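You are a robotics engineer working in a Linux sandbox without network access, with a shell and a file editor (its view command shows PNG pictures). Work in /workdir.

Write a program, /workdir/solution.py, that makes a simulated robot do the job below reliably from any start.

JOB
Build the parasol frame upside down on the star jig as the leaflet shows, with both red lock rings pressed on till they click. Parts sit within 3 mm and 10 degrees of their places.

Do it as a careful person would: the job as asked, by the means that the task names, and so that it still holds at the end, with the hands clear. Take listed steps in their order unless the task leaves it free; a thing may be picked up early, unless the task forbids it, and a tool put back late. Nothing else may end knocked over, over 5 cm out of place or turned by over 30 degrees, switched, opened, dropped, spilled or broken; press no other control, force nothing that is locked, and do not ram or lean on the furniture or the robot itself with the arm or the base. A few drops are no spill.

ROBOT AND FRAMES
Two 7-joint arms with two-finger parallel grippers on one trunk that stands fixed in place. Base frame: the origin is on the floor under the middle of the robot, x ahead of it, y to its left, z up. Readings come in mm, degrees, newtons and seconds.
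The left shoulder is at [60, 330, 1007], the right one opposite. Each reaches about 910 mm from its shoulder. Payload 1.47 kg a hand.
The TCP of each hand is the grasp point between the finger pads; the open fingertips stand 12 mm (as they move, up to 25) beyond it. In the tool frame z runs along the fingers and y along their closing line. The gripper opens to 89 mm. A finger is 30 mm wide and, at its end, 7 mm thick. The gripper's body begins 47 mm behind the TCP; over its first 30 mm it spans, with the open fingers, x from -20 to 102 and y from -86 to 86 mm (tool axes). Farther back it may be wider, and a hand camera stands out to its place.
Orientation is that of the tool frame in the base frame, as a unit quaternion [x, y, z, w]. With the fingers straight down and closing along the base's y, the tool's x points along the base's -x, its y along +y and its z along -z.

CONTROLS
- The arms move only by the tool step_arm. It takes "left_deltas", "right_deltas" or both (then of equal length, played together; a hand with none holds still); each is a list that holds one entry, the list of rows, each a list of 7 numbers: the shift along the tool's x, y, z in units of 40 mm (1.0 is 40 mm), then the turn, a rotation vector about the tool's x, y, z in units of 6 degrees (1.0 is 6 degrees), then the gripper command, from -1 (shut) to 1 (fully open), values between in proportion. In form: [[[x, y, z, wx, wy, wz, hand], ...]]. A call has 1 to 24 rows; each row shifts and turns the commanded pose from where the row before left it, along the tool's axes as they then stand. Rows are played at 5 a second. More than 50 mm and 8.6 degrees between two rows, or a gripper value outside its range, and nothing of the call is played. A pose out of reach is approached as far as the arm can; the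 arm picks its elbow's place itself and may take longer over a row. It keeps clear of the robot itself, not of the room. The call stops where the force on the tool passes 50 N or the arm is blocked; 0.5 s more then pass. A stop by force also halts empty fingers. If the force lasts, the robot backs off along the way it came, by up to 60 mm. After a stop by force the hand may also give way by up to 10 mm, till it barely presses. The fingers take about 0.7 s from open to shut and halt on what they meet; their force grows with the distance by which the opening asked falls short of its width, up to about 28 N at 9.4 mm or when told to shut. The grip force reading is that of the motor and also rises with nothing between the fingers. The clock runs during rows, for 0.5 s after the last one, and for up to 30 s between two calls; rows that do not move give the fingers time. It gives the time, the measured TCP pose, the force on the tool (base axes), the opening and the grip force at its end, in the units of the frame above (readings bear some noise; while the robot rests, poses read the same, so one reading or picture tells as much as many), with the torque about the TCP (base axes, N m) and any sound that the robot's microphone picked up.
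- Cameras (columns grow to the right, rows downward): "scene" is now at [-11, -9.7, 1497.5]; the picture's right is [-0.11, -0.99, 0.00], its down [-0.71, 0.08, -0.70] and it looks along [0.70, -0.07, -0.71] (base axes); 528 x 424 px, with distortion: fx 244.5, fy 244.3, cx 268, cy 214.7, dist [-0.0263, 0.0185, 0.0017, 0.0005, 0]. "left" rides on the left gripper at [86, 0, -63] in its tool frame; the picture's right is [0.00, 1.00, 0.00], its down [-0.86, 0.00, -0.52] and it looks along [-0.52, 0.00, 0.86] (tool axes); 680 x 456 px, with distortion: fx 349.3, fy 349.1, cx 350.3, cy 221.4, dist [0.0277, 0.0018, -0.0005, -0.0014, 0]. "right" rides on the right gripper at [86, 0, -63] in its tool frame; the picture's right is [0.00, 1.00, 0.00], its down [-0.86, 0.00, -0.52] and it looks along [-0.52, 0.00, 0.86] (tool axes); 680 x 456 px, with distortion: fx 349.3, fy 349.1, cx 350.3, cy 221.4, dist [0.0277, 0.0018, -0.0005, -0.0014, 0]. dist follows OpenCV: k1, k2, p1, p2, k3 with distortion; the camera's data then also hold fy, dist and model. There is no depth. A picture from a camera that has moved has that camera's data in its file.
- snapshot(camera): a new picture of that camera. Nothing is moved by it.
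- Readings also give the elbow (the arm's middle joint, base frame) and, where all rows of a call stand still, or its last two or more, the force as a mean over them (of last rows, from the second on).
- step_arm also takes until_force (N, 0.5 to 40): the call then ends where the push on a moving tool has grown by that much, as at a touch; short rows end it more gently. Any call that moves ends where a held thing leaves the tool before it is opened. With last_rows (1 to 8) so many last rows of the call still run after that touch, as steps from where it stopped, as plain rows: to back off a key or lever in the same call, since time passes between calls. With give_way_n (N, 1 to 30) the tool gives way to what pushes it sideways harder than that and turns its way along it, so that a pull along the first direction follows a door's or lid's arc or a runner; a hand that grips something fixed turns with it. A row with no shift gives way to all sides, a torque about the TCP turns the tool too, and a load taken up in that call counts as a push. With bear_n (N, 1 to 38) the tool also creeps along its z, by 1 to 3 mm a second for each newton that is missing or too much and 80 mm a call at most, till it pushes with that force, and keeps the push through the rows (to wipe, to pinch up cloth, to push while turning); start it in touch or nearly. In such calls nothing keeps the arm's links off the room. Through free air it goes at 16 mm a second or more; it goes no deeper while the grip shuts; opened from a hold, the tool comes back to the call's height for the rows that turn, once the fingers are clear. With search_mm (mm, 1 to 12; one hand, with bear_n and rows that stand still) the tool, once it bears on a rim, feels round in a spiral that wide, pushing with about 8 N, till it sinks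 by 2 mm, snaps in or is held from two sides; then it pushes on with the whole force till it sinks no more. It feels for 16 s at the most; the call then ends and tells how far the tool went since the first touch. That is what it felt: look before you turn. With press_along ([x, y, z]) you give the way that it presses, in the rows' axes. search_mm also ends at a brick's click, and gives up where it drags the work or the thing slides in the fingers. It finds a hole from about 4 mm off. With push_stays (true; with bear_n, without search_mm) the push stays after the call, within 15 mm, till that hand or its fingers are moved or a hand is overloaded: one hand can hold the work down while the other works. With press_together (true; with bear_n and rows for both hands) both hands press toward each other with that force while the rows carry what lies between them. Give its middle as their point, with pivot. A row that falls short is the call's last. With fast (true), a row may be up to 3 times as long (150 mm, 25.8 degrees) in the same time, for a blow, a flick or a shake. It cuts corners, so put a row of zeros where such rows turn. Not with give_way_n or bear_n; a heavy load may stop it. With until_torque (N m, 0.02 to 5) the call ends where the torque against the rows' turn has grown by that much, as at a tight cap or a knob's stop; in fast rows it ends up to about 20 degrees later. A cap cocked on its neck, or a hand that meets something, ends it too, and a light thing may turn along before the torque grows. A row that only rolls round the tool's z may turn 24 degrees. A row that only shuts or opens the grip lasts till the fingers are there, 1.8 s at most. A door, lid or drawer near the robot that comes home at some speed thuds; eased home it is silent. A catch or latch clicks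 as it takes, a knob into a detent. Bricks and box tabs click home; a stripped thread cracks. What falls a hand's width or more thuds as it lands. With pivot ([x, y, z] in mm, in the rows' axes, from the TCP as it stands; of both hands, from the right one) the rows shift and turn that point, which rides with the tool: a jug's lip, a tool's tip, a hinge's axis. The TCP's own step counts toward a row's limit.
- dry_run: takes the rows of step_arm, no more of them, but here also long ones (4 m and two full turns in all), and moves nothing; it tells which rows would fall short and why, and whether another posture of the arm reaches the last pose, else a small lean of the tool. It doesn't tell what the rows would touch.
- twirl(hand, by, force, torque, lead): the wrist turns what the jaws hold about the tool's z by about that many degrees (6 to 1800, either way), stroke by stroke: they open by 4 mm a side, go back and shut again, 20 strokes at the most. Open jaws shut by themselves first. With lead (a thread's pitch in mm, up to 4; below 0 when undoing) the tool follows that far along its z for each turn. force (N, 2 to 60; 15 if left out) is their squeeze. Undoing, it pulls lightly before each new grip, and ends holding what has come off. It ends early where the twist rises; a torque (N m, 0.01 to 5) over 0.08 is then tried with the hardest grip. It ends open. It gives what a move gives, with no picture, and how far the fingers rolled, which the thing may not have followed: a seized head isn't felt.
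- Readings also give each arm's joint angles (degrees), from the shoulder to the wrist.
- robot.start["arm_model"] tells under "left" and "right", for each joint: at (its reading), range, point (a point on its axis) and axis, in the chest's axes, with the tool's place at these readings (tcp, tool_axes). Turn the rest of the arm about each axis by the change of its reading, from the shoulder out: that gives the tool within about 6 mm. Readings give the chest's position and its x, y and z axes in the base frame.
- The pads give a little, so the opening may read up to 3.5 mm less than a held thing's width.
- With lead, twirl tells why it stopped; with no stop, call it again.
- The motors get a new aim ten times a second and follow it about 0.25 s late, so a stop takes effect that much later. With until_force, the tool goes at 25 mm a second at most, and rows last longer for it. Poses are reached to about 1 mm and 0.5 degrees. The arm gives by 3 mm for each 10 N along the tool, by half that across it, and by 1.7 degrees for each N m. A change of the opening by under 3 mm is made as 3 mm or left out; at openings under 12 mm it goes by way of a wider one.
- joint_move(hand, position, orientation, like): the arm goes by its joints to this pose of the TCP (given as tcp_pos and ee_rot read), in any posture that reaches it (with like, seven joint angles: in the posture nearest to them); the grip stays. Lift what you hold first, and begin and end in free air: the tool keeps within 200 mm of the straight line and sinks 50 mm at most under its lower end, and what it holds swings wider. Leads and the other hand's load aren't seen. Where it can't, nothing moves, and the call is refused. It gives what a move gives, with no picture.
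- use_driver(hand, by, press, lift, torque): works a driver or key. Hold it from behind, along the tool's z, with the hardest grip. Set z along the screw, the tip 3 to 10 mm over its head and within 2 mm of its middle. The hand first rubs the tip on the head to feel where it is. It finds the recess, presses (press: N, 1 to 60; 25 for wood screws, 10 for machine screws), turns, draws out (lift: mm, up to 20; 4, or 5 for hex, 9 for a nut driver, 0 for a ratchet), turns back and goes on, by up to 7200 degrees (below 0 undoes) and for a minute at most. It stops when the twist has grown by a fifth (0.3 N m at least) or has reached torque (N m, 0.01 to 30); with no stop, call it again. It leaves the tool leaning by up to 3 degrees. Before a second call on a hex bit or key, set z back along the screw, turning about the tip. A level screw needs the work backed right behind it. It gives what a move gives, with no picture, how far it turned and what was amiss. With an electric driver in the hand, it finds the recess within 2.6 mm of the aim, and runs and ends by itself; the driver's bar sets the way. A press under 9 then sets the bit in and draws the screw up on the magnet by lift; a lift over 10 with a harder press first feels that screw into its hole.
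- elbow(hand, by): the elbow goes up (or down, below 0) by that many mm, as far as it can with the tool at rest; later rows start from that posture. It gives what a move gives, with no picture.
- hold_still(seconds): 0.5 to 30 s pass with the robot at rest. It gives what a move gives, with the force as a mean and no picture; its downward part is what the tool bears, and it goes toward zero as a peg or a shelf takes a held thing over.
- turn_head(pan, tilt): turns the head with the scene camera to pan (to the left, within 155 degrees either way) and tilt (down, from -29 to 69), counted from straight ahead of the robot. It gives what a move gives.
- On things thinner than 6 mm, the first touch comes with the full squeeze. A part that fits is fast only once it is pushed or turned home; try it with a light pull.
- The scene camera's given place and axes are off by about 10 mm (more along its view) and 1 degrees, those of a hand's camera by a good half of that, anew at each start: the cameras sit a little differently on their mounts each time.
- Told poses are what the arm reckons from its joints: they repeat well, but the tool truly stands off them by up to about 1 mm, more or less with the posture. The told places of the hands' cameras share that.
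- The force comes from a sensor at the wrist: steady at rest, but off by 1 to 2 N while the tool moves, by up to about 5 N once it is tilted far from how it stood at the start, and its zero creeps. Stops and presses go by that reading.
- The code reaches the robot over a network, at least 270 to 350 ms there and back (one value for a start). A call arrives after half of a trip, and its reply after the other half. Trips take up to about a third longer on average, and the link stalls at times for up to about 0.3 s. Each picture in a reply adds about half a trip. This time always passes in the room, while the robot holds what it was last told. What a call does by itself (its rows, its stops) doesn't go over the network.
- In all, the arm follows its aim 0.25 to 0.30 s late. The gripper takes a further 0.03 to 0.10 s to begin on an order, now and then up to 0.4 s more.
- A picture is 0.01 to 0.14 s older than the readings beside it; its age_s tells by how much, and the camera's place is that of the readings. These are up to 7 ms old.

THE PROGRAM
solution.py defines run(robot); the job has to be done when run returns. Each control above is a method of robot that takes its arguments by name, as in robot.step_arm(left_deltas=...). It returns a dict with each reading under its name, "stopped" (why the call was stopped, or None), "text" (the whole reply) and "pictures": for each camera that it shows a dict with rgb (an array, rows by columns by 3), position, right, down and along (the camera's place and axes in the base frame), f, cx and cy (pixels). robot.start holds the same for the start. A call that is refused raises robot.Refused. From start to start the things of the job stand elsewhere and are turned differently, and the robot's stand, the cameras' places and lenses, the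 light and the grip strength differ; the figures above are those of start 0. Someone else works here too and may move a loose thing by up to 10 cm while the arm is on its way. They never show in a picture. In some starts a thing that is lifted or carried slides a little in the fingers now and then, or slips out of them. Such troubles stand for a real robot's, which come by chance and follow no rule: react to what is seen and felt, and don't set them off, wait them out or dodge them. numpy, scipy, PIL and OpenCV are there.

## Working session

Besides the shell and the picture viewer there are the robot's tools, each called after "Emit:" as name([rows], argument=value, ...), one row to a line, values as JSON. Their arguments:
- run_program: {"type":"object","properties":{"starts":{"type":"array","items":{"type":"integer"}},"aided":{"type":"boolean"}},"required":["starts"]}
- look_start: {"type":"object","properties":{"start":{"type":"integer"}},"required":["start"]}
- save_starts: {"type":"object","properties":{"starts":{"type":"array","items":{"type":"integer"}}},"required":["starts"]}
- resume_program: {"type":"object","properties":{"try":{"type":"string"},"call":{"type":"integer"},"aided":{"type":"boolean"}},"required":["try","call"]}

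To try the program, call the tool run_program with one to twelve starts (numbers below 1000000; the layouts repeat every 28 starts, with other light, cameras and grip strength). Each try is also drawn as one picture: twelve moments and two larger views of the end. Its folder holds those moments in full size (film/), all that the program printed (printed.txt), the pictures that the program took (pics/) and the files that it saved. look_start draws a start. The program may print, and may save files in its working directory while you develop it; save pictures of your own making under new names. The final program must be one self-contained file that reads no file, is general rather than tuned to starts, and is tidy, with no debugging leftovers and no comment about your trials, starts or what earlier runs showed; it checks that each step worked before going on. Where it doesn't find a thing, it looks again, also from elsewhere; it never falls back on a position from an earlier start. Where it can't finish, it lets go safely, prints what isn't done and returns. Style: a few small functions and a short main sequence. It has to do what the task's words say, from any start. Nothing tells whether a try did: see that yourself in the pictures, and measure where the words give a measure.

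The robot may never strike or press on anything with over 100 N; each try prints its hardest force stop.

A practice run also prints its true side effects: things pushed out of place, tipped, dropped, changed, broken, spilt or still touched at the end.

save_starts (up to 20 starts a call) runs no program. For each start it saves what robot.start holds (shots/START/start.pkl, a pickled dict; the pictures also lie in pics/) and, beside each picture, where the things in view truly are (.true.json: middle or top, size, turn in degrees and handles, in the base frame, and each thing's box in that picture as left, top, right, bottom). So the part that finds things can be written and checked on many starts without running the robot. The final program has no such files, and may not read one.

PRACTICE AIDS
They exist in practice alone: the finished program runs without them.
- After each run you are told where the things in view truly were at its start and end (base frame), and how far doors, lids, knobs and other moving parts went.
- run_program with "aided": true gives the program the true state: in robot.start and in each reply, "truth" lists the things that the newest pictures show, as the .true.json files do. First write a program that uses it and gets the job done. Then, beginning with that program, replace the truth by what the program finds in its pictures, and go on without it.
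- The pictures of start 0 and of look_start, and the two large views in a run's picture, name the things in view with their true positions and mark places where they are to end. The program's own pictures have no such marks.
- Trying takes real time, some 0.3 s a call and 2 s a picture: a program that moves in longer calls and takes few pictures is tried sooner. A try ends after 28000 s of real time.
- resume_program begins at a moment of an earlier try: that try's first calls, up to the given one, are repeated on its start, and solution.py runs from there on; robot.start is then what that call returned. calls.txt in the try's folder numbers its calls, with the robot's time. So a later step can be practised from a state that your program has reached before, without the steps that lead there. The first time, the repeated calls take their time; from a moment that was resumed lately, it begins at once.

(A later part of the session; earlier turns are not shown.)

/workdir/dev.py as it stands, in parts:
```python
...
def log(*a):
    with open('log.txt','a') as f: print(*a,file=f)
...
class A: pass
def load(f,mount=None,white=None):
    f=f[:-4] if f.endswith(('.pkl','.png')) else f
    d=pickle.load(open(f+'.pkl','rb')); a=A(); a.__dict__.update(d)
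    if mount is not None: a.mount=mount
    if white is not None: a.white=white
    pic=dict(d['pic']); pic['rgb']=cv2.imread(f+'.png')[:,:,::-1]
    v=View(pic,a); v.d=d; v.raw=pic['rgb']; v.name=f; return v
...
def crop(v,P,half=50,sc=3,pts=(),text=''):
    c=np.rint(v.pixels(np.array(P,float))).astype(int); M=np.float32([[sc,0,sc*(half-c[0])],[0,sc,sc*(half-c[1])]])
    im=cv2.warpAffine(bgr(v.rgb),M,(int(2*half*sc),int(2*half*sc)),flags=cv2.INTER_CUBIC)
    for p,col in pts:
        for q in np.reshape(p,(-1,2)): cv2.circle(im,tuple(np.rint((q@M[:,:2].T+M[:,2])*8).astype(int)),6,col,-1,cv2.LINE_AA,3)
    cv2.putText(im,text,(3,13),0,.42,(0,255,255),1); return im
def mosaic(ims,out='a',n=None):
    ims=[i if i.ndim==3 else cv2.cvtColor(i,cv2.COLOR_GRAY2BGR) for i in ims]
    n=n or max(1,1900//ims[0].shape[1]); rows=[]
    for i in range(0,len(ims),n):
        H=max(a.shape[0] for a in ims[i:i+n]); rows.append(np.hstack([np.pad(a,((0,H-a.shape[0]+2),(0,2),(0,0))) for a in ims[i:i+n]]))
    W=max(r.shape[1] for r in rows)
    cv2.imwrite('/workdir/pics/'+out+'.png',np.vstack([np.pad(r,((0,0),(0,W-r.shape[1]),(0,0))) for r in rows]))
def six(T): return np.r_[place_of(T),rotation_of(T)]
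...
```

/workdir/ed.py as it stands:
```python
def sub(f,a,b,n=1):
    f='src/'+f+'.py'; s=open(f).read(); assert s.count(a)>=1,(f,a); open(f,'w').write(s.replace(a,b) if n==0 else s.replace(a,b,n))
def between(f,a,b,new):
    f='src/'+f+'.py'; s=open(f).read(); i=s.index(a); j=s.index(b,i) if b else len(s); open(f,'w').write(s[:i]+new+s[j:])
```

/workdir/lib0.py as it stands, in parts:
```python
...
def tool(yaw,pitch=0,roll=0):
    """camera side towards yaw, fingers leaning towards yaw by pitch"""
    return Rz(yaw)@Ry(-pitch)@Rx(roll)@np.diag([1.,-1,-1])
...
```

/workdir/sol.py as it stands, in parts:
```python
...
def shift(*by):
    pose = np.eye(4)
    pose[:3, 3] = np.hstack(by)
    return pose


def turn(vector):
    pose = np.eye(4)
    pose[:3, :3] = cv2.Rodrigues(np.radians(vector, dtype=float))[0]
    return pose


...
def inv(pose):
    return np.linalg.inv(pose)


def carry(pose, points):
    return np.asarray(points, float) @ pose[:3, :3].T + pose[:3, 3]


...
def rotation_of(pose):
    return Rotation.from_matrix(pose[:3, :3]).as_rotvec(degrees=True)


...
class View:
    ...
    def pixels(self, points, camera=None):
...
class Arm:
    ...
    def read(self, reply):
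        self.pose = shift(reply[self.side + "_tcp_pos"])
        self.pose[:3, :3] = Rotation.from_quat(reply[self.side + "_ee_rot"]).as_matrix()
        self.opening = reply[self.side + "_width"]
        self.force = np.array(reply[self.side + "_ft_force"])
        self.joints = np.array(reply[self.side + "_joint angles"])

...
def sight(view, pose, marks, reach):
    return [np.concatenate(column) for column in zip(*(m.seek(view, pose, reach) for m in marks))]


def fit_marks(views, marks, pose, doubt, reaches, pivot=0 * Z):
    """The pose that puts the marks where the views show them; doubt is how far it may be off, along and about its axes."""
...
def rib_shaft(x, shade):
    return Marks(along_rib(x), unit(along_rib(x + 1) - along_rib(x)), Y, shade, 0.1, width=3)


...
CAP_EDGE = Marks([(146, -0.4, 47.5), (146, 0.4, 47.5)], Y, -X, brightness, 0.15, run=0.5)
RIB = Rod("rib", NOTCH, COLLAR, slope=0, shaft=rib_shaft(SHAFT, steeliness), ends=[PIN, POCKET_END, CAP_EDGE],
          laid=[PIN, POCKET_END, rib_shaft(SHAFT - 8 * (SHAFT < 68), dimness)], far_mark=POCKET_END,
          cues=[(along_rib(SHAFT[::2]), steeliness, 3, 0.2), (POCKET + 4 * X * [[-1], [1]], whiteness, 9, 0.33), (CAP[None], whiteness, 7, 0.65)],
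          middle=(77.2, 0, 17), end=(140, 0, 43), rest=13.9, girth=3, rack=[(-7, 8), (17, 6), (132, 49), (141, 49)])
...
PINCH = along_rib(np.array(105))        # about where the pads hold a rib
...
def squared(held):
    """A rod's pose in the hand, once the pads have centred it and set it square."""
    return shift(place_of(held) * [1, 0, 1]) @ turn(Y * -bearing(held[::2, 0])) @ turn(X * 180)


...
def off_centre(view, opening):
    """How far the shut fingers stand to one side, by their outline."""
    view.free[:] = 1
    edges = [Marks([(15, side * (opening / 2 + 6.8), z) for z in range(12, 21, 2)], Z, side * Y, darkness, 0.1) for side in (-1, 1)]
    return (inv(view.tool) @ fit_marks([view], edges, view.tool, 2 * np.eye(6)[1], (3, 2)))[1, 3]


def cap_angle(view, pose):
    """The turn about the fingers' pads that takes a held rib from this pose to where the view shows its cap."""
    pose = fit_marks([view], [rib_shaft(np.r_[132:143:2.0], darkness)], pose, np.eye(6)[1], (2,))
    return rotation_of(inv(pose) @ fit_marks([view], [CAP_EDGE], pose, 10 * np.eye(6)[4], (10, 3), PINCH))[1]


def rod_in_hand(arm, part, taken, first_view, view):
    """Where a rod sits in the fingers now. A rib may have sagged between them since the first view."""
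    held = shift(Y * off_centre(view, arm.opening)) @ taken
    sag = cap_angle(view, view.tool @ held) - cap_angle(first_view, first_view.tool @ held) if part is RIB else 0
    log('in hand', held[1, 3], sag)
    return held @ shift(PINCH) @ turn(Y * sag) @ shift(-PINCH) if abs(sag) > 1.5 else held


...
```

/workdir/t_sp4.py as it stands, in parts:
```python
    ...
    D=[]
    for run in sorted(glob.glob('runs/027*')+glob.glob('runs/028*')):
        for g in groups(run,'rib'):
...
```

```bash
cd /workdir && cat src/d_rods.py; cat dev.py; cat t_inh.py; cat rep.py; cat build.sh; cat solution.py; cat ed.py
```

```text
# ---------------------------------------------------------------- seeing ribs and stretchers

def steeliness(rgb):
    """High on a rib's dark grey, against wood, green and light grey alike."""
    return np.log(np.sqrt(rgb[..., 2] + 0.1) / (rgb[..., :2].max(-1) + 0.1))


def paleness(rgb):
    """High on white and silver, and nothing on wood, lit or not."""
    return rgb[..., 2] - 0.6 * rgb[..., 0]


def whiteness(rgb):
    return rgb.min(-1)


def along_rib(x):
    """Points on the middle line of a rib."""
    return np.stack([x, 0 * x, x ** 2 / 455], -1)


class Rod:
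    """A rib or a stretcher. Its frame lies in its T-pin, with x along it and y along the pin, as it rests in its rack.

    shaft and ends are its marks in the rack; laid and far_mark are those on the jig. Its cues are (points, shade, width,
    contrast): where streaks of that width show or, with a contrast below 0, do not. rack holds the tops of its rack.
    """

    def __init__(self, name, hub, hub_height, slope, shaft, ends, laid, far_mark, cues, middle, end, rest, girth, rack):
        self.name, self.hub, self.hub_height, self.slope, self.rest, self.girth = name, hub, hub_height, slope, rest, girth
        self.shaft, self.ends, self.marks, self.laid, self.far_mark, self.cues = shaft, ends, [shaft] + ends, laid, far_mark, cues
        self.middle, self.end = np.array(middle), np.array(end)
        self.rack = [(x, y, z) for x, z in rack for y in (-7, 7)]


def rib_shaft(x, shade):
    return Marks(along_rib(x), unit(along_rib(x + 1) - along_rib(x)), Y, shade, 0.1, width=3)


SHAFT = np.r_[26:68:4.0, 90:143:4.0]
POCKET, CAP = np.array([76.7, 0, 23.5]), np.array([149.4, 0, 49.4])
PIN = Marks([(0, -2.5, 0), (0, 2.5, 0)], Y, X, paleness, 0.05, width=1.6, run=0.5)
POCKET_END = Marks(POCKET + 6 * X, Y, X, brightness, 0.1, width=1.2, run=1)
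CAP_EDGE = Marks([(146, -0.4, 47.5), (146, 0.4, 47.5)], Y, -X, brightness, 0.15, run=0.5)
RIB = Rod("rib", NOTCH, COLLAR, slope=0, shaft=rib_shaft(SHAFT, steeliness), ends=[PIN, POCKET_END, CAP_EDGE],
          laid=[PIN, POCKET_END, rib_shaft(SHAFT - 8 * (SHAFT < 68), dimness)], far_mark=POCKET_END,
          cues=[(along_rib(SHAFT[::2]), steeliness, 3, 0.2), (POCKET + 4 * X * [[-1], [1]], whiteness, 9, 0.33), (CAP[None], whiteness, 7, 0.65)],
          middle=(77.2, 0, 17), end=(140, 0, 43), rest=13.9, girth=3, rack=[(-7, 8), (17, 6), (132, 49), (141, 49)])
STRETCHER = Rod("stretcher", RUNNER, SHOULDER, slope=22,
                shaft=Marks(X * np.arange(6, 78, 3)[:, None], X, Y, paleness, 0.05, width=2.4),
                ends=[PIN, Marks(84.2 * X, Y, X, paleness, 0.08, run=0.5)],
                laid=[PIN, Marks(X * np.c_[[3, 5, 7, 9]], X, Y, paleness, 0.08, width=2.4, run=1)],
                far_mark=Marks([(83, -0.5, 2.9), (83, 0.5, 2.9)], Y, X, brightness, 0.08, width=2, run=0.3),
                cues=[(X * np.arange(0, 83, 6.8)[:, None], paleness, 2.4, 0.12), (X * np.c_[[-14, -7, 91, 98]], paleness, 2.4, -0.12)],
                middle=(42, 0, 0), end=(83, 0, 0), rest=15.2, girth=2.4, rack=[(15, 3), (70, 3)])


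def spot_rods(view, part, stance):
    """Rough poses of what looks like the part, when it lies as the stance has it but for its place and its yaw."""
    below = np.r_[view.camera[:2, 3], carry(stance, part.middle)[2]]
    rgb, cues = view.plan(below, 300, 1)[0], []
    for points, shade, width, contrast in part.cues:
        image = blur(np.nan_to_num(shade(rgb), nan=np.nanmedian(shade(rgb))), width / 6)
        streaks = cv2.dilate(cv2.morphologyEx(image, cv2.MORPH_TOPHAT, np.ones((int(width) * 2 + 1,) * 2)), np.ones((3, 3)))
        image = blur(np.clip(2 * streaks / contrast - np.sign(contrast) + (contrast < 0), 0, 1).astype(np.float32), 1)
        cues.append((image, (points - part.middle) @ stance[:3, :3].T))

    def seen(image, offset):
        """The image where a point at this offset from the part's middle shows, for each place of that middle."""
        zoom = 1 / (1 - offset[2] / (view.camera[2, 3] - below[2]))
        return cv2.warpAffine(image, np.c_[2 * zoom * np.eye(2), 300 + zoom * (offset[:2] - 280)], best.shape, flags=cv2.WARP_INVERSE_MAP)

    best, yaws = np.zeros((2, 281, 281), np.float32)
    for yaw in range(0, 360, 2):
        score = np.prod([sum(seen(image, offset) for offset in carry(turn(Z * yaw), offsets)) / len(offsets) for image, offsets in cues], 0)
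        yaws[score > best], best = yaw, np.maximum(best, score)
    poses = []
    for row, column in sorted(np.argwhere((best > 0.4) & (best == cv2.dilate(best, np.ones((5, 5))))), key=lambda at: -best[tuple(at)]):
        pose = shift(below + [2 * column - 280, 2 * row - 280, 0]) @ turn(Z * yaws[row, column])
        if all(length(place_of(pose - other)) > 12 for other in poses):
            poses.append(pose)
    lie = shift(-place_of(stance)) @ stance @ shift(-part.middle)
    return [[pose @ turn(Z * way) @ lie for way in ([0] if part is RIB else [0, 180])] for pose in poses[:12]]


def match(view, part, pose):
    """The share of the part's shaft, and of its ends, that the view shows at this pose."""
    return (agreeing(view, pose, [part.shaft]) / len(part.shaft.points),
            agreeing(view, pose, part.ends, 1.2) / sum(len(marks.points) for marks in part.ends))


def shown(view, part, pose):
    shaft, ends = match(view, part, pose)
    return shaft > 0.6 and ends > 0.35


def find_rods(view, part, level):
    """The poses of the parts of this kind that rest in the view."""
    found = []
    for ways in spot_rods(view, part, shift(Z * level)):
        poses = [fit_marks([view], part.marks, pose, [4, 4, 0, 0, 0, 6], (5, 3, 2)) for pose in ways]
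        pose = max(poses, key=lambda pose: sum(match(view, part, pose)))
        if shown(view, part, pose):
            found.append(pose)
    return found
"""dev helpers: recording robot, view loading, drawing"""
import sys,pickle,os,time,glob,json
sys.path.insert(0,'/workdir')
import numpy as np, cv2
import sol
from sol import *
np.set_printoptions(precision=2,suppress=True,linewidth=170)
LOG=[]
def log(*a):
    with open('log.txt','a') as f: print(*a,file=f)
class Rec:
    """wraps robot; logs calls"""
    Refused=None; extra=None; tag=''
    def __init__(s,robot): s._r=robot; s.start=robot.start; s.Refused=robot.Refused; s.n=0; s.truth=None; s.last=robot.start; s.npic=0
    def __getattr__(s,name):
        f=getattr(s._r,name)
        def g(**kw):
            r=f(**kw); s.n+=1
            if r.get('truth'): s.truth=r['truth']
            if name not in('snapshot','dry_run'):
                s.last=r
                h='left' if ('left_deltas' in kw or kw.get('hand')=='left') else 'right'
                rows=kw.get(h+'_deltas',[[]])[0]
                snd=[l for l in r['text'].split('\n') if 'sound' in l.lower() or 'snap' in l.lower() or 'click' in l.lower() or 'thud' in l.lower()]
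                log(f"#{s.n} {name} {h} n={len(rows)}",{k:v for k,v in kw.items() if 'deltas' not in k} or '',f"t={r['clock']}",r[h+'_tcp_pos'],'F',r[h+'_ft_force'],'w',r[h+'_width'],'gf',r[h+'_finger_force'],'j',[round(j) for j in r[h+'_joint angles']],(r['stopped'] or '')[:60],snd or '')
            return r
        return g
_look=Arm.look
def look(self):
    r=self.robot.snapshot(camera=self.side); pic=r['pictures'][self.side]
    v=View(pic,self); n=self.robot.npic; self.robot.npic+=1; v.n=n
    tag=getattr(self.robot,'tag','')
    cv2.imwrite(f'v{n:03d}.png',pic['rgb'][:,:,::-1])
    pickle.dump(dict(pic={k:x for k,x in pic.items() if k!='rgb'},side=self.side,mount=self.mount,white=self.white,pose=self.pose,opening=self.opening,truth=r.get('truth'),tag=tag,call=self.robot.n,jig=getattr(self,'jig',None),extra=getattr(self.robot,'extra',None)),open(f'v{n:03d}.pkl','wb'))
    log(f"#{self.robot.n} look v{n:03d} {self.side} {tag}")
    return v
Arm.look=look
class A: pass
def load(f,mount=None,white=None):
    f=f[:-4] if f.endswith(('.pkl','.png')) else f
    d=pickle.load(open(f+'.pkl','rb')); a=A(); a.__dict__.update(d)
    if mount is not None: a.mount=mount
    if white is not None: a.white=white
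    pic=dict(d['pic']); pic['rgb']=cv2.imread(f+'.png')[:,:,::-1]
    v=View(pic,a); v.d=d; v.raw=pic['rgb']; v.name=f; return v
def views(run,tag=None):
    out=[]
    for f in sorted(glob.glob(run+'/v[0-9]*.pkl')):
        d=pickle.load(open(f,'rb'))
        if tag is None or d['tag'].startswith(tag): out.append(load(f))
    return out
def bgr(rgb,gain=170,gam=.75): return (255*np.clip(np.nan_to_num(rgb[:,:,::-1],nan=.0)*gain/255,0,1)**gam).astype(np.uint8).copy()
def crop(v,P,half=50,sc=3,pts=(),text=''):
    c=np.rint(v.pixels(np.array(P,float))).astype(int); M=np.float32([[sc,0,sc*(half-c[0])],[0,sc,sc*(half-c[1])]])
    im=cv2.warpAffine(bgr(v.rgb),M,(int(2*half*sc),int(2*half*sc)),flags=cv2.INTER_CUBIC)
    for p,col in pts:
        for q in np.reshape(p,(-1,2)): cv2.circle(im,tuple(np.rint((q@M[:,:2].T+M[:,2])*8).astype(int)),6,col,-1,cv2.LINE_AA,3)
    cv2.putText(im,text,(3,13),0,.42,(0,255,255),1); return im
def mosaic(ims,out='a',n=None):
    ims=[i if i.ndim==3 else cv2.cvtColor(i,cv2.COLOR_GRAY2BGR) for i in ims]
    n=n or max(1,1900//ims[0].shape[1]); rows=[]
    for i in range(0,len(ims),n):
        H=max(a.shape[0] for a in ims[i:i+n]); rows.append(np.hstack([np.pad(a,((0,H-a.shape[0]+2),(0,2),(0,0))) for a in ims[i:i+n]]))
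    W=max(r.shape[1] for r in rows)
    cv2.imwrite('/workdir/pics/'+out+'.png',np.vstack([np.pad(r,((0,0),(0,W-r.shape[1]),(0,0))) for r in rows]))
def six(T): return np.r_[place_of(T),rotation_of(T)]
def things(truth,name):
    t=truth['things'] if isinstance(truth,dict) else truth
    return [x for x in t if name in x['name']]
def overlay(v,part,T,text='',W=150,shade=False):
    corner,size,shown,valid=part.patch(v,T); sc=W/size
    g=(np.stack(np.meshgrid(range(W),range(W)),-1)+.5)/sc-.5+corner
    im=bgr(cv2.remap(v.rgb,g.astype(np.float32),None,cv2.INTER_CUBIC),gam=.55)
    if shade: im=cv2.cvtColor(cv2.resize((shown[...,0]*130+shown[...,1]*130+~valid[...,0]*60).clip(0,255).astype(np.uint8),(W,W),interpolation=cv2.INTER_CUBIC),cv2.COLOR_GRAY2BGR)
    f=cv2.resize(part.draw(v,T,corner,size),(W*2,W*2),interpolation=cv2.INTER_LINEAR)
    if shade<2:
      for o,col in ((f[...,1]>.5,(255,255,0)),(f.sum(2)>.5,(0,255,255))):
        for c in cv2.findContours(o.astype(np.uint8),cv2.RETR_LIST,cv2.CHAIN_APPROX_NONE)[0]: cv2.polylines(im,[c*4],True,col,1,cv2.LINE_AA,3)
    cv2.putText(im,text,(2,11),0,.38,(255,255,255),1); return im
PARTS={'notch':NOTCH,'runner':RUNNER,'ring':RING}
sol.log=log; sol.six=six
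def tr(R,name,near=None):
    t=things(R.truth,name) if R.truth else []
    if near is not None and t: t=[min(t,key=lambda t:length(np.array(t['centre'])-near))]
    return [(t['centre'],t['yaw'],t.get('tilt'),t['foot_top_z']) for t in t]
def save(R,name,*arms):
    pickle.dump((R.n,[{k:v for k,v in a.__dict__.items() if k!='robot'} for a in arms]),open(name+'.ck','wb')); log('CHECK',name,R.n)
def restore(R,f,*arms):
    n,ds=pickle.load(open('/workdir/runs/'+f+'.ck','rb')); R.n=n
    for a,d in zip(arms,ds): a.__dict__.update(d)
import traceback
class Dev(Rec):
    """hooks used by the '# dev' lines"""
    first=0; last_step=99; ck=None; skip=()
    def offsets(s,part,spoke): return [(0,0)]
    def prepare(s,todo,L,Rt):
        if s.ck: restore(s,s.ck,L,Rt)
        return [t for i,t in enumerate(todo) if s.first<=i<=s.last_step and i not in s.skip]
    def done(s,step,L,Rt):
        name,f,a,*r=step
        if f is install:
            part,k=r
            if isinstance(part,Rod):
                S=a.jig@rod_seat(part,k); t=tr(s,part.name,carry(S,part.middle))
                if t: t=t[0]; log('RES',name,carry(inv(a.jig@turn(Z*60*k)),t[0]).round(1),t[3],round(wrap(t[1]-bearing(S[:,0]))),t[2],'hubs',s.hubs())
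            else: log('RES',name,tr(s,part.name,carry(a.jig,Z*k)),'hubs',s.hubs())
        if name in('notch','rib 6','locking the notch','runner','stretcher 6'): save(s,name.replace(' ',''),L,Rt)
    def hubs(s):
        if not s.truth or not things(s.truth,'jig'): return
        j=things(s.truth,'jig')[0]
        return [round(wrap(t['yaw']-j['yaw'],60)) for n in('notch','runner') for t in things(s.truth,n) if length(np.array(t['centre'][:2])-j['centre'][:2])<5]
def go(R):
    try: sol.run(R)
    except Exception as e: print('CRASH',repr(e)[:100]); log('CRASH',traceback.format_exc())
from dev import *
for run in sorted(glob.glob('runs/031*')):
    out=[]
    sol.log=lambda *x: out.append(f"{x[1]:.1f},{x[2]:.1f}")
    for f in sorted(glob.glob(run+'/v[0-9]*.pkl')):
        d=pickle.load(open(f,'rb')); w=d['tag'].split()
        if w and w[0] in('inhand','shut') and w[1] in('rib','stretcher'):
            v=load(f); a=A(); a.opening=d['opening']; h=squared(d['extra']['held'])
            if w[0]=='shut': v0=v; v0.free[:]=1; continue
            rod_in_hand(a,RIB if w[1]=='rib' else STRETCHER,h,v0,v)
    print(run,*out)
import sys,glob,re
for run in sorted(glob.glob('runs/'+sys.argv[1]+'*'),key=lambda r:int(r.split('start')[1])):
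    L=open(run+'/log.txt').read().split('\n'); out=[]; tries=0
    for l in L:
        if l.startswith(('in hand','thread')): tries+=1
        if l.startswith('RES'):
            m=re.search(r'hubs (.*)',l); name=l[4:].split('[')[0].strip().replace('stretcher ','s').replace('rib ','r').replace('ring on the ','R')
            out.append(name+('' if tries==1 else f'x{tries}')); tries=0; hubs=m.group(1)
        if l.startswith(('TROUBLE','CRASH')): out.append('<'+l[8:70]+'>')
        if l.startswith('REFUSED'): out.append('~')
        if l.startswith('snap'): out.append('snap '+l.split()[1]+' '+l.split()[-1])
        if 'thud' in l: out.append('THUD')
    pulls=' '.join(f"{float(l.split()[1]):.0f}"+{'3.2':'','4.4':"'",'5.6':'"'}[l.split()[2]] for l in L if l.startswith('  pull'))
    sag=[round(float(l.split()[3])) for l in L if l.startswith('in hand')]
    print(run[5:],' '.join(out),'hubs',hubs,'pull',pulls,'sag',[s for s in sag if s],'jm',sum('joint_move' in l for l in L))
#!/bin/bash
cd /workdir; python3 - <<'P'
import glob
open('sol.py','w').write('\n\n'.join(open(f).read() for f in sorted(glob.glob('src/[a-z]_*.py'))))
P
import sys; sys.path.insert(0,'/workdir')
from dev import *
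def run(robot):
    go(Dev(robot))
def sub(f,a,b,n=1):
    f='src/'+f+'.py'; s=open(f).read(); assert s.count(a)>=1,(f,a); open(f,'w').write(s.replace(a,b) if n==0 else s.replace(a,b,n))
def between(f,a,b,new):
    f='src/'+f+'.py'; s=open(f).read(); i=s.index(a); j=s.index(b,i) if b else len(s); open(f,'w').write(s[:i]+new+s[j:])
```

```bash
cd /workdir && cat > t_inh2.py <<'E'
from dev import *
sol.log=lambda *x:0
def cap(view,pose,marks=CAP_EDGE):
    return rotation_of(inv(pose) @ fit_marks([view], [marks], pose, 10 * np.eye(6)[4], (10, 3), PINCH))[1]
ims=[]
for run in sorted(glob.glob('runs/031*')+glob.glob('runs/026*')):
    out=[]
    for f in sorted(glob.glob(run+'/v[0-9]*.pkl')):
        d=pickle.load(open(f,'rb')); w=d['tag'].split()
        if w and w[0] in('inhand','shut') and w[1] in('rib',):
            v=load(f); h=squared(d['extra']['held'])
            o=off_centre(v,d['opening']); H=shift(Y*o)@h
            if w[0]=='shut': v0=v; o0=o; H0=H; continue
            a0,a1=cap(v0,v0.tool@H0),cap(v,v.tool@H)
            out.append(f"{a1-a0:.1f}({o0:.1f},{o:.1f})")
            if abs(a1-a0)>0.9:
                for vv,HH,aa in((v0,H0,a0),(v,H,a1)):
                    T=vv.tool@HH@shift(PINCH)@turn(Y*aa)@shift(-PINCH)
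                    ims.append(crop(vv,carry(T,[146,0,47.5]),30,4,[(vv.pixels(carry(T,CAP_EDGE.points)),(0,0,255))],f"{run[5:]} {w[2]} {aa:.1f}"))
    print(run,*out)
mosaic(ims[:32],n=8)
E
python3 t_inh2.py
```

```text
Traceback (most recent call last):
  File "/workdir/t_inh2.py", line 14, in <module>
    a0,a1=cap(v0,v0.tool@H0),cap(v,v.tool@H)
              ^^
NameError: name 'v0' is not defined. Did you mean: 'v'?
```

```bash
cd /workdir && sed -i "s/+glob.glob('runs\/026\*')/+glob.glob('runs\/028*')/" t_inh2.py && python3 t_inh2.py
```

```text
Traceback (most recent call last):
  File "/workdir/t_inh2.py", line 14, in <module>
    a0,a1=cap(v0,v0.tool@H0),cap(v,v.tool@H)
              ^^
NameError: name 'v0' is not defined. Did you mean: 'v'?
```

```bash
cd /workdir && sed -i "s/+glob.glob('runs\/028\*')//" t_inh2.py && python3 t_inh2.py; ls runs | tail -20
```

```text
runs/031_start12 -1.4(0.2,-0.2) -0.1(0.2,-0.2) -0.0(-0.2,-0.2) -0.1(0.1,-0.3) -1.4(-0.9,-0.3) -0.0(-0.2,-0.3)
runs/031_start3 0.0(-0.5,-0.4) -0.2(0.1,-0.4) -0.2(0.4,-0.4) -1.9(-0.3,-0.4) 0.0(-0.4,-0.4) -0.2(-0.4,-0.4)
runs/031_start4 -1.2(0.7,-0.1) -1.1(-1.1,-0.1) -0.1(-0.1,-0.1) -0.1(0.2,-0.1) 0.0(-0.2,-0.2) -0.0(-0.0,-0.2)
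runs/031_start9 -0.0(0.4,0.4) -0.0(0.4,0.5) -0.0(0.4,0.4) 0.0(0.4,0.5) -0.0(0.4,0.4)
026_start5
026_start7
026_start8
026_start9
027_start1
027_start12
028_start1
028_start12
028_start3
028_start4
028_start7
028_start8
029_start1
030_start12
031_start12
031_start3
031_start4
031_start9
032_start9
033_start9
```

View /workdir/pics/a.png

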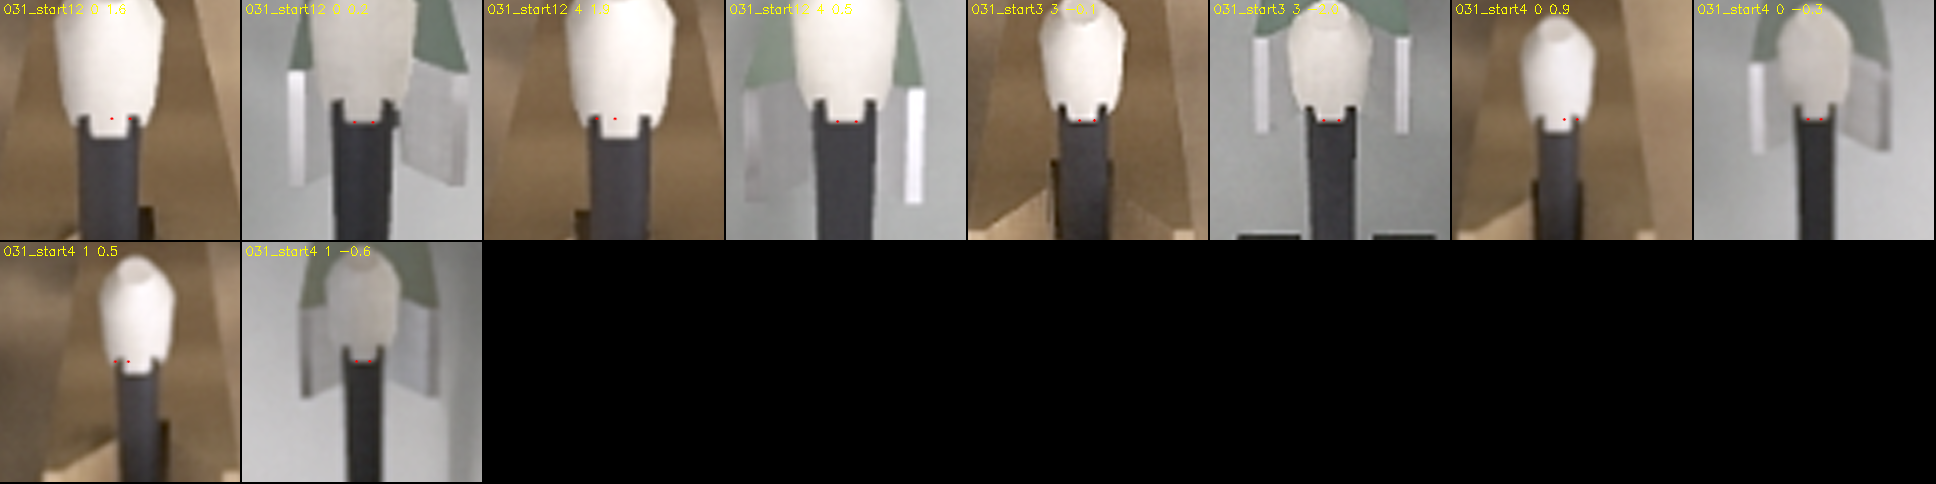

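```bash
cd /workdir && python3 - <<'E'
from ed import *
sub('e_rods',"rib_shaft(np.r_[132:143:2.0], darkness)], pose, np.eye(6)[1], (2,))","rib_shaft(np.r_[138:144:1.0], steeliness)], pose, np.eye(6)[1], (2,))")
sub('e_rods',"abs(sag) > 1.5","abs(sag) > 1.5")
E
./build.sh; python3 t_inh.py
```

```text
runs/031_start12 -0.2,-0.1 -0.2,-0.0 -0.2,-0.0 -0.3,-0.1 -0.3,0.0 -0.3,-0.0 0.2,0.0 0.2,0.0 0.2,0.0 0.2,0.0 0.2,0.0 0.2,0.0
runs/031_start3 -0.4,0.0 -0.4,-0.0 -0.4,0.0 -0.4,-1.9 -0.4,0.0 -0.4,-0.3 0.2,0.0 0.2,0.0 0.2,0.0 0.2,0.0 0.2,0.0 0.2,0.0
runs/031_start4 -0.1,-0.0 -0.1,-0.0 -0.1,-0.1 -0.1,-0.1 -0.2,-0.0 -0.2,0.0 -0.1,0.0 -0.1,0.0 -0.0,0.0 -0.0,0.0 -0.1,0.0 -0.1,0.0
runs/031_start9 0.4,-0.0 0.5,1.4 0.4,-0.0 0.5,-4.3 0.4,-0.0
```

```bash
cd /workdir && cat > t_inh2.py <<'E'
from dev import *
sol.log=lambda *x:0
ims=[]
for run in sorted(glob.glob('runs/031_start9')):
    for f in sorted(glob.glob(run+'/v[0-9]*.pkl')):
        d=pickle.load(open(f,'rb')); w=d['tag'].split()
        if w and w[0] in('inhand','shut') and w[1] in('rib',):
            v=load(f); h=squared(d['extra']['held'])
            o=off_centre(v,d['opening']); H=shift(Y*o)@h
            if w[0]=='shut': v0=v; continue
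            for vv in (v0,v):
                P=vv.tool@H; m=rib_shaft(np.r_[138:144:1.0], steeliness)
                s=sight(vv,P,[m],2)
                P2=fit_marks([vv],[m],P,np.eye(6)[1],(2,))
                T=fit_marks([vv], [CAP_EDGE], P2, 10 * np.eye(6)[4], (10, 3), PINCH)
                ims.append(crop(vv,carry(T,[146,0,47.5]),40,3,[(vv.pixels(carry(T,CAP_EDGE.points)),(0,0,255)),(s[1],(0,255,0))],f"{w[2]} {six(inv(P)@P2)[1]:.1f} {six(inv(P2)@T)[4]:.1f}"))
mosaic(ims[:32],n=5)
E
python3 t_inh2.py
```

```text
(no output)
```

View /workdir/pics/a.png

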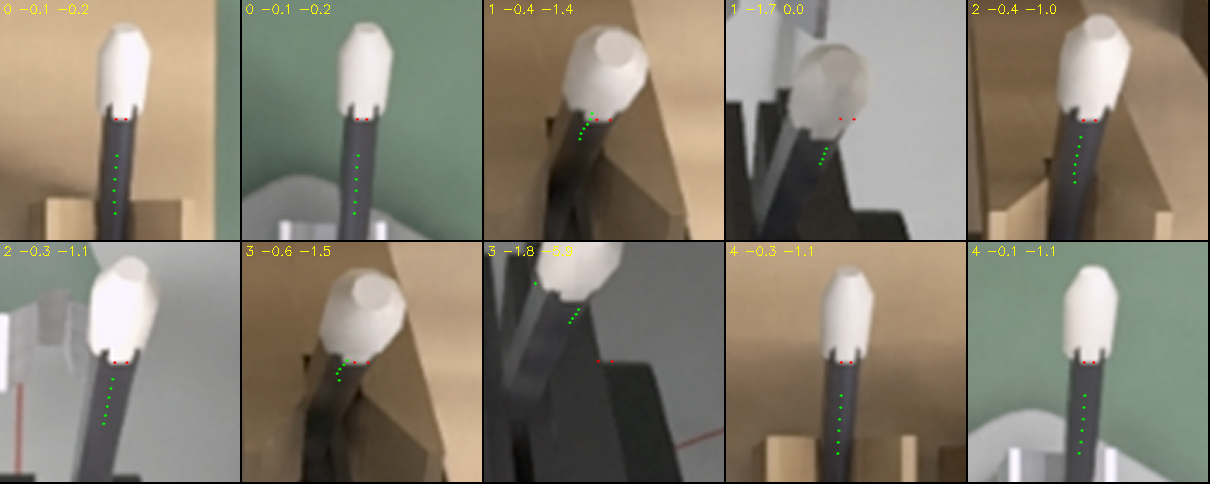

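```bash
cd /workdir && python3 - <<'E'
from ed import *
between('e_rods',"def cap_angle","def rod_in_hand",'''def cap_angle(view, pose):
    """The turn about the fingers' pads that takes a held rib from this pose to where the view shows its cap's tongue."""
    poses = [pose @ shift(Y * aside) for aside in (-0.9, -0.45, 0, 0.45, 0.9)]
    turns = [inv(pose) @ fit_marks([view], [CAP_EDGE], pose, 10 * np.eye(6)[4], (10, 3), PINCH) for pose in poses]
    log('  caps', np.array([rotation_of(each)[1] for each in turns]))
    return sorted(rotation_of(each)[1] for each in turns)[1]


''')
E
./build.sh; cat > t_inh.py <<'E'
from dev import *
for run in sorted(glob.glob('runs/'+(sys.argv[1] if sys.argv[1:] else '031')+'*')):
    out=[]
    def lg(*x):
        if x[0]=='in hand': out.append(f"{x[2]:.1f}")
        elif sys.argv[2:]: print(x[1],end=' ')
    sol.log=lg
    for f in sorted(glob.glob(run+'/v[0-9]*.pkl')):
        d=pickle.load(open(f,'rb')); w=d['tag'].split()
        if w and w[0] in('inhand','shut') and w[1] in('rib',):
            v=load(f); a=A(); a.opening=d['opening']; h=squared(d['extra']['held'])
            if w[0]=='shut': v0=v; v0.free[:]=1; continue
            rod_in_hand(a,RIB,h,v0,v)
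            if sys.argv[2:]: print()
    print(run,*out)
E
python3 t_inh.py 031 v
```

```text
[-0.    0.35  0.19  0.2  -0.  ] [1.59 0.43 0.27 0.28 1.54] 
[0.59 0.43 0.42 0.59 0.61] [0.65 0.49 0.46 1.82 1.82] 
[-0.17 -0.17 -0.34 -0.33  1.07] [ 0.99  0.97 -0.29 -0.28 -0.1 ] 
[ 0.18  0.02 -0.01 -0.01  1.39] [0.24 0.08 0.06 0.2  0.21] 
[0.71 1.95 0.53 0.53 1.88] [1.88 1.92 0.53 0.52 1.91] 
[0.49 0.34 0.32 0.32 0.49] [1.68 0.33 0.32 0.49 0.5 ] 
runs/031_start12 -0.3 -0.1 -0.0 -0.1 0.0 -0.0
[-1.54 -0.32 -1.71 -1.68 -1.52] [-0.36 -1.71 -1.72 -0.44 -1.55] 
[0.   0.24 0.24 0.   0.  ] [1.3  0.25 0.24 1.22 0.45] 
[-0.26 -0.28 -0.43 -0.43 -0.25] [-0.24 -0.27 -0.43 -0.44 -0.24] 
[-1.13 -1.09 -1.98 -2.   -1.07] [ 0.09  0.08 -0.11 -0.12  0.09] 
[1.81 1.81 1.6  1.61 1.81] [1.84 1.64 1.6  1.63 1.8 ] 
[2.49 2.3  2.14 2.16 2.41] [5.15 2.48 2.33 2.35 2.58] 
runs/031_start3 0.0 -0.2 0.0 -1.9 -0.0 -0.2
[-0.11 -0.28 -0.3  -0.29 -0.12] [ 0.86 -0.26 -0.3  -0.27  0.88] 
[-0.43 -0.57 -0.61 -0.59 -0.43] [-0.35 -0.52 -0.58 -0.57  0.54] 
[0.5  1.49 0.29 0.3  1.48] [0.66 1.23 0.35 0.37 1.41] 
[0.3  0.17 0.13 0.19 1.27] [1.15 0.31 0.19 0.24 1.28] 
[ 0.15  1.12 -0.06 -0.04  1.2 ] [ 1.1   1.04 -0.06 -0.04  1.13] 
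[ 0.04  0.87 -0.18 -0.17  0.02] [ 0.85  0.82 -0.19 -0.18  0.96] 
runs/031_start4 -0.0 -0.0 -0.1 -0.1 0.0 0.0
[ 0.13 -0.17 -0.21 -0.03  0.55] [ 0.05 -0.18 -0.19 -0.01  2.81] 
[ 6.07  0.   -1.51 -0.98 -0.96] [-1.09 -1.42 -1.49 -0.94 -1.29] 
[-0.   -1.04 -1.07 -0.12  0.12] [-0.81 -1.   -1.03 -0.85  0.13] 
[-1.12 -1.56 -1.59 -1.3  -0.86] [-1.17 -1.55 -1.59 -1.27 -1.27] 
[-0.7  -1.06 -1.11 -0.94 -0.49] [-0.76 -1.07 -1.1  -0.86 -0.38] 
runs/031_start9 0.0 0.4 -0.0 -0.0 0.0
```

```bash
cd /workdir && python3 - <<'E'
from ed import *
sub('e_rods',"    log('  caps', np.array([rotation_of(each)[1] for each in turns]))\n","")
sub('e_rods',"abs(sag) > 1.5","abs(sag) > 1.2")
E
./build.sh; cat > mkfinal.py <<'E'
import re,sys
out=[]
for l in open('sol.py').read().split('\n'):
    if l.rstrip().endswith('# dev') or l.lstrip().startswith('log('): continue
    out.append(l)
open('final.py','w').write('\n'.join(out))
E
python3 mkfinal.py; python3 -m pyflakes final.py 2>&1 | head; wc -l final.py
```

```text
python3.13: No module named pyflakes
1200 final.py
```

Emit:
run_program(starts=[9,18,23,27], aided=true)

```text
start 9: the program ran to its end; ended at 1060 s after 523 calls; force stops 0; side effects: none; picture: runs/034_start9/film.png
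truly, at the start (base frame, mm): star jig middle [665.0, -65.0, 797.0], turned -90.0 degrees; wide notch middle [550.0, 265.0, 759.0], turned -90.0 degrees; wide runner middle [514.0, -334.0, 758.0], turned -171.0 degrees; curved rib middle [675.0, 290.0, 785.0], turned 0.0 degrees; silver stretcher middle [718.0, -305.0, 761.0], turned -10.0 degrees; curved rib middle [675.0, 264.0, 785.0], turned 0.0 degrees; curved rib middle [675.0, 238.0, 785.0], turned 0.0 degrees; curved rib middle [675.0, 212.0, 785.0], turned 0.0 degrees; silver stretcher middle [705.0, -382.0, 761.0], turned -10.0 degrees; curved rib middle [675.0, 186.0, 785.0], turned 0.0 degrees; silver stretcher middle [701.0, -408.0, 761.0], turned -10.0 degrees; curved rib middle [675.0, 160.0, 785.0], turned 0.0 degrees; silver stretcher middle [696.0, -434.0, 761.0], turned -10.0 degrees; red lock ring middle [501.0, 163.0, 744.0], turned 12.0 degrees; red lock ring middle [602.0, -311.0, 753.0], turned -100.0 degrees
truly, at the end (base frame, mm): star jig middle [665.0, -65.0, 797.0], turned -90.0 degrees; wide notch middle [665.0, -65.0, 770.0], turned -149.0 degrees; wide runner middle [665.0, -65.0, 826.0], turned -89.0 degrees; curved rib middle [740.0, -107.0, 793.0], turned -30.0 degrees; silver stretcher middle [707.0, -40.0, 800.0], turned 30.0 degrees; curved rib middle [665.0, -150.0, 792.0], turned -90.0 degrees; silver stretcher middle [665.0, -16.0, 800.0], turned 89.0 degrees; curved rib middle [591.0, -107.0, 792.0], turned -150.0 degrees; silver stretcher middle [623.0, -41.0, 800.0], turned 150.0 degrees; curved rib middle [591.0, -23.0, 792.0], turned 150.0 degrees; silver stretcher middle [623.0, -89.0, 800.0], turned -150.0 degrees; curved rib middle [666.0, 21.0, 792.0],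 turned 90.0 degrees; curved rib middle [739.0, -22.0, 793.0], turned 30.0 degrees; red lock ring middle [665.0, -65.0, 775.0], turned -27.0 degrees; red lock ring middle [665.0, -65.0, 823.0], turned -84.0 degrees; stretcher holder middle [689.0, -365.0, 752.0], turned -99.0 degrees

start 18: the program ran to its end; ended at 819 s after 420 calls; force stops 0; side effects: none; picture: runs/034_start18/film.png
truly, at the start (base frame, mm): star jig middle [665.0, -115.0, 797.0], turned -90.0 degrees; wide notch middle [540.0, 99.0, 759.0], turned 143.0 degrees; wide runner middle [560.0, -466.0, 767.0], turned -108.0 degrees; curved rib middle [671.0, 233.0, 785.0], turned 1.0 degrees; silver stretcher middle [694.0, -334.0, 761.0], turned -3.0 degrees; curved rib middle [672.0, 207.0, 785.0], turned 1.0 degrees; silver stretcher middle [693.0, -360.0, 761.0], turned -3.0 degrees; curved rib middle [672.0, 181.0, 785.0], turned 1.0 degrees; silver stretcher middle [691.0, -386.0, 761.0], turned -3.0 degrees; curved rib middle [673.0, 155.0, 785.0], turned 1.0 degrees; silver stretcher middle [690.0, -412.0, 761.0], turned -3.0 degrees; curved rib middle [673.0, 129.0, 785.0], turned 1.0 degrees; silver stretcher middle [688.0, -438.0, 761.0], turned -3.0 degrees; curved rib middle [674.0, 103.0, 785.0], turned 1.0 degrees; silver stretcher middle [687.0, -464.0, 761.0], turned -3.0 degrees; red lock ring middle [673.0, 144.0, 753.0], turned 47.0 degrees
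truly, at the end (base frame, mm): star jig middle [665.0, -115.0, 797.0], turned -90.0 degrees; wide notch middle [665.0, -114.0, 770.0], turned 147.0 degrees; wide runner middle [665.0, -114.0, 826.0], turned -89.0 degrees; curved rib middle [738.0, -158.0, 792.0], turned -30.0 degrees; silver stretcher middle [694.0, -334.0, 761.0], turned -3.0 degrees; curved rib middle [665.0, -200.0, 792.0], turned -89.0 degrees; silver stretcher middle [693.0, -360.0, 761.0], turned -3.0 degrees; curved rib middle [591.0, -157.0, 792.0], turned -150.0 degrees; silver stretcher middle [691.0, -386.0, 761.0], turned -3.0 degrees; curved rib middle [591.0, -72.0, 792.0], turned 150.0 degrees; silver stretcher middle [690.0, -412.0, 761.0], turned -3.0 degrees; curved rib middle [665.0, -29.0, 793.0], turned 90.0 degrees; silver stretcher middle [688.0, -438.0, 761.0], turned -3.0 degrees; curved rib middle [739.0, -72.0, 792.0], turned 30.0 degrees; silver stretcher middle [687.0, -464.0, 761.0], turned -3.0 degrees; red lock ring middle [665.0, -114.0, 775.0], turned 25.0 degrees
stretcher: the fingers met something on their way down
stretcher: its place is out of reach
stretcher: its place is out of reach
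stretcher: the fingers met something on their way down
stretcher: the fingers are empty
stretcher: the fingers are empty
stretcher: its place is out of reach
stretcher: the fingers met something on their way down
Stopped at stretcher: no attempt worked. Not done: stretcher 1, stretcher 2, stretcher 3, stretcher 4, stretcher 5, stretcher 6, ring on the runner, locking the runner

start 23: the program ran to its end; ended at 1124 s after 550 calls; force stops 0; side effects: none; picture: runs/034_start23/film.png
truly, at the start (base frame, mm): star jig middle [715.0, -15.0, 797.0], turned -90.0 degrees; wide notch middle [554.0, 275.0, 756.0], turned -125.0 degrees; wide runner middle [535.0, -377.0, 758.0], turned 10.0 degrees; curved rib middle [714.0, 325.0, 785.0], turned 4.0 degrees; silver stretcher middle [714.0, -240.0, 761.0], turned 0.0 degrees; curved rib middle [716.0, 300.0, 785.0], turned 4.0 degrees; silver stretcher middle [714.0, -266.0, 761.0], turned 0.0 degrees; curved rib middle [718.0, 274.0, 785.0], turned 4.0 degrees; silver stretcher middle [714.0, -292.0, 761.0], turned 0.0 degrees; curved rib middle [719.0, 248.0, 785.0], turned 4.0 degrees; silver stretcher middle [714.0, -318.0, 761.0], turned 0.0 degrees; curved rib middle [721.0, 222.0, 785.0], turned 4.0 degrees; silver stretcher middle [714.0, -344.0, 761.0], turned 0.0 degrees; curved rib middle [723.0, 196.0, 785.0], turned 4.0 degrees; silver stretcher middle [714.0, -370.0, 761.0], turned 0.0 degrees; red lock ring middle [713.0, 318.0, 753.0], turned 107.0 degrees
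truly, at the end (base frame, mm): star jig middle [715.0, -15.0, 797.0], turned -90.0 degrees; wide notch middle [714.0, -15.0, 770.0], turned -30.0 degrees; wide runner middle [714.0, -15.0, 826.0], turned 89.0 degrees; curved rib middle [789.0, -58.0, 793.0], turned -30.0 degrees; silver stretcher middle [757.0, 9.0, 800.0], turned 30.0 degrees; curved rib middle [714.0, -100.0, 793.0], turned -90.0 degrees; silver stretcher middle [715.0, 34.0, 800.0], turned 90.0 degrees; curved rib middle [641.0, -58.0, 793.0], turned -150.0 degrees; silver stretcher middle [672.0, 9.0, 800.0], turned 150.0 degrees; curved rib middle [641.0, 27.0, 792.0], turned 150.0 degrees; silver stretcher middle [673.0, -39.0, 800.0], turned -150.0 degrees; curved rib middle [714.0, 70.0, 792.0], turned 90.0 degrees; silver stretcher middle [714.0, -64.0, 800.0], turned -91.0 degrees; curved rib middle [788.0, 27.0, 792.0], turned 30.0 degrees; silver stretcher middle [757.0, -39.0, 800.0], turned -30.0 degrees; red lock ring middle [714.0, -15.0, 775.0], turned 136.0 degrees

start 27: the program ran to its end; ended at 1066 s after 519 calls; force stops 0; side effects: none; picture: runs/034_start27/film.png
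truly, at the start (base frame, mm): star jig middle [665.0, 85.0, 797.0], turned -90.0 degrees; wide notch middle [502.0, 419.0, 750.0], turned 154.0 degrees; wide runner middle [523.0, -321.0, 758.0], turned 30.0 degrees; curved rib middle [681.0, 433.0, 785.0], turned 1.0 degrees; silver stretcher middle [714.0, -133.0, 761.0], turned 13.0 degrees; curved rib middle [681.0, 407.0, 785.0], turned 1.0 degrees; silver stretcher middle [719.0, -158.0, 761.0], turned 13.0 degrees; curved rib middle [682.0, 381.0, 785.0], turned 1.0 degrees; silver stretcher middle [725.0, -183.0, 761.0], turned 13.0 degrees; curved rib middle [682.0, 355.0, 785.0], turned 1.0 degrees; silver stretcher middle [731.0, -209.0, 761.0], turned 13.0 degrees; curved rib middle [682.0, 329.0, 785.0], turned 1.0 degrees; silver stretcher middle [736.0, -234.0, 761.0], turned 13.0 degrees; curved rib middle [682.0, 303.0, 785.0], turned 1.0 degrees; silver stretcher middle [742.0, -260.0, 761.0], turned 13.0 degrees; red lock ring middle [520.0, 334.0, 750.0], turned 26.0 degrees
truly, at the end (base frame, mm): star jig middle [665.0, 85.0, 797.0], turned -90.0 degrees; wide notch middle [665.0, 85.0, 770.0], turned 150.0 degrees; wide runner middle [665.0, 85.0, 826.0], turned 90.0 degrees; curved rib middle [739.0, 42.0, 793.0], turned -30.0 degrees; silver stretcher middle [707.0, 109.0, 800.0], turned 29.0 degrees; curved rib middle [665.0, 0.0, 793.0], turned -90.0 degrees; silver stretcher middle [665.0, 134.0, 800.0], turned 90.0 degrees; curved rib middle [591.0, 42.0, 792.0], turned -150.0 degrees; silver stretcher middle [623.0, 109.0, 800.0], turned 150.0 degrees; curved rib middle [591.0, 128.0, 792.0], turned 150.0 degrees; silver stretcher middle [623.0, 61.0, 800.0], turned -150.0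 degrees; curved rib middle [665.0, 170.0, 792.0], turned 90.0 degrees; silver stretcher middle [665.0, 36.0, 800.0], turned -90.0 degrees; curved rib middle [739.0, 127.0, 792.0], turned 30.0 degrees; silver stretcher middle [707.0, 60.0, 800.0], turned -30.0 degrees; red lock ring middle [665.0, 85.0, 775.0], turned 173.0 degrees
```

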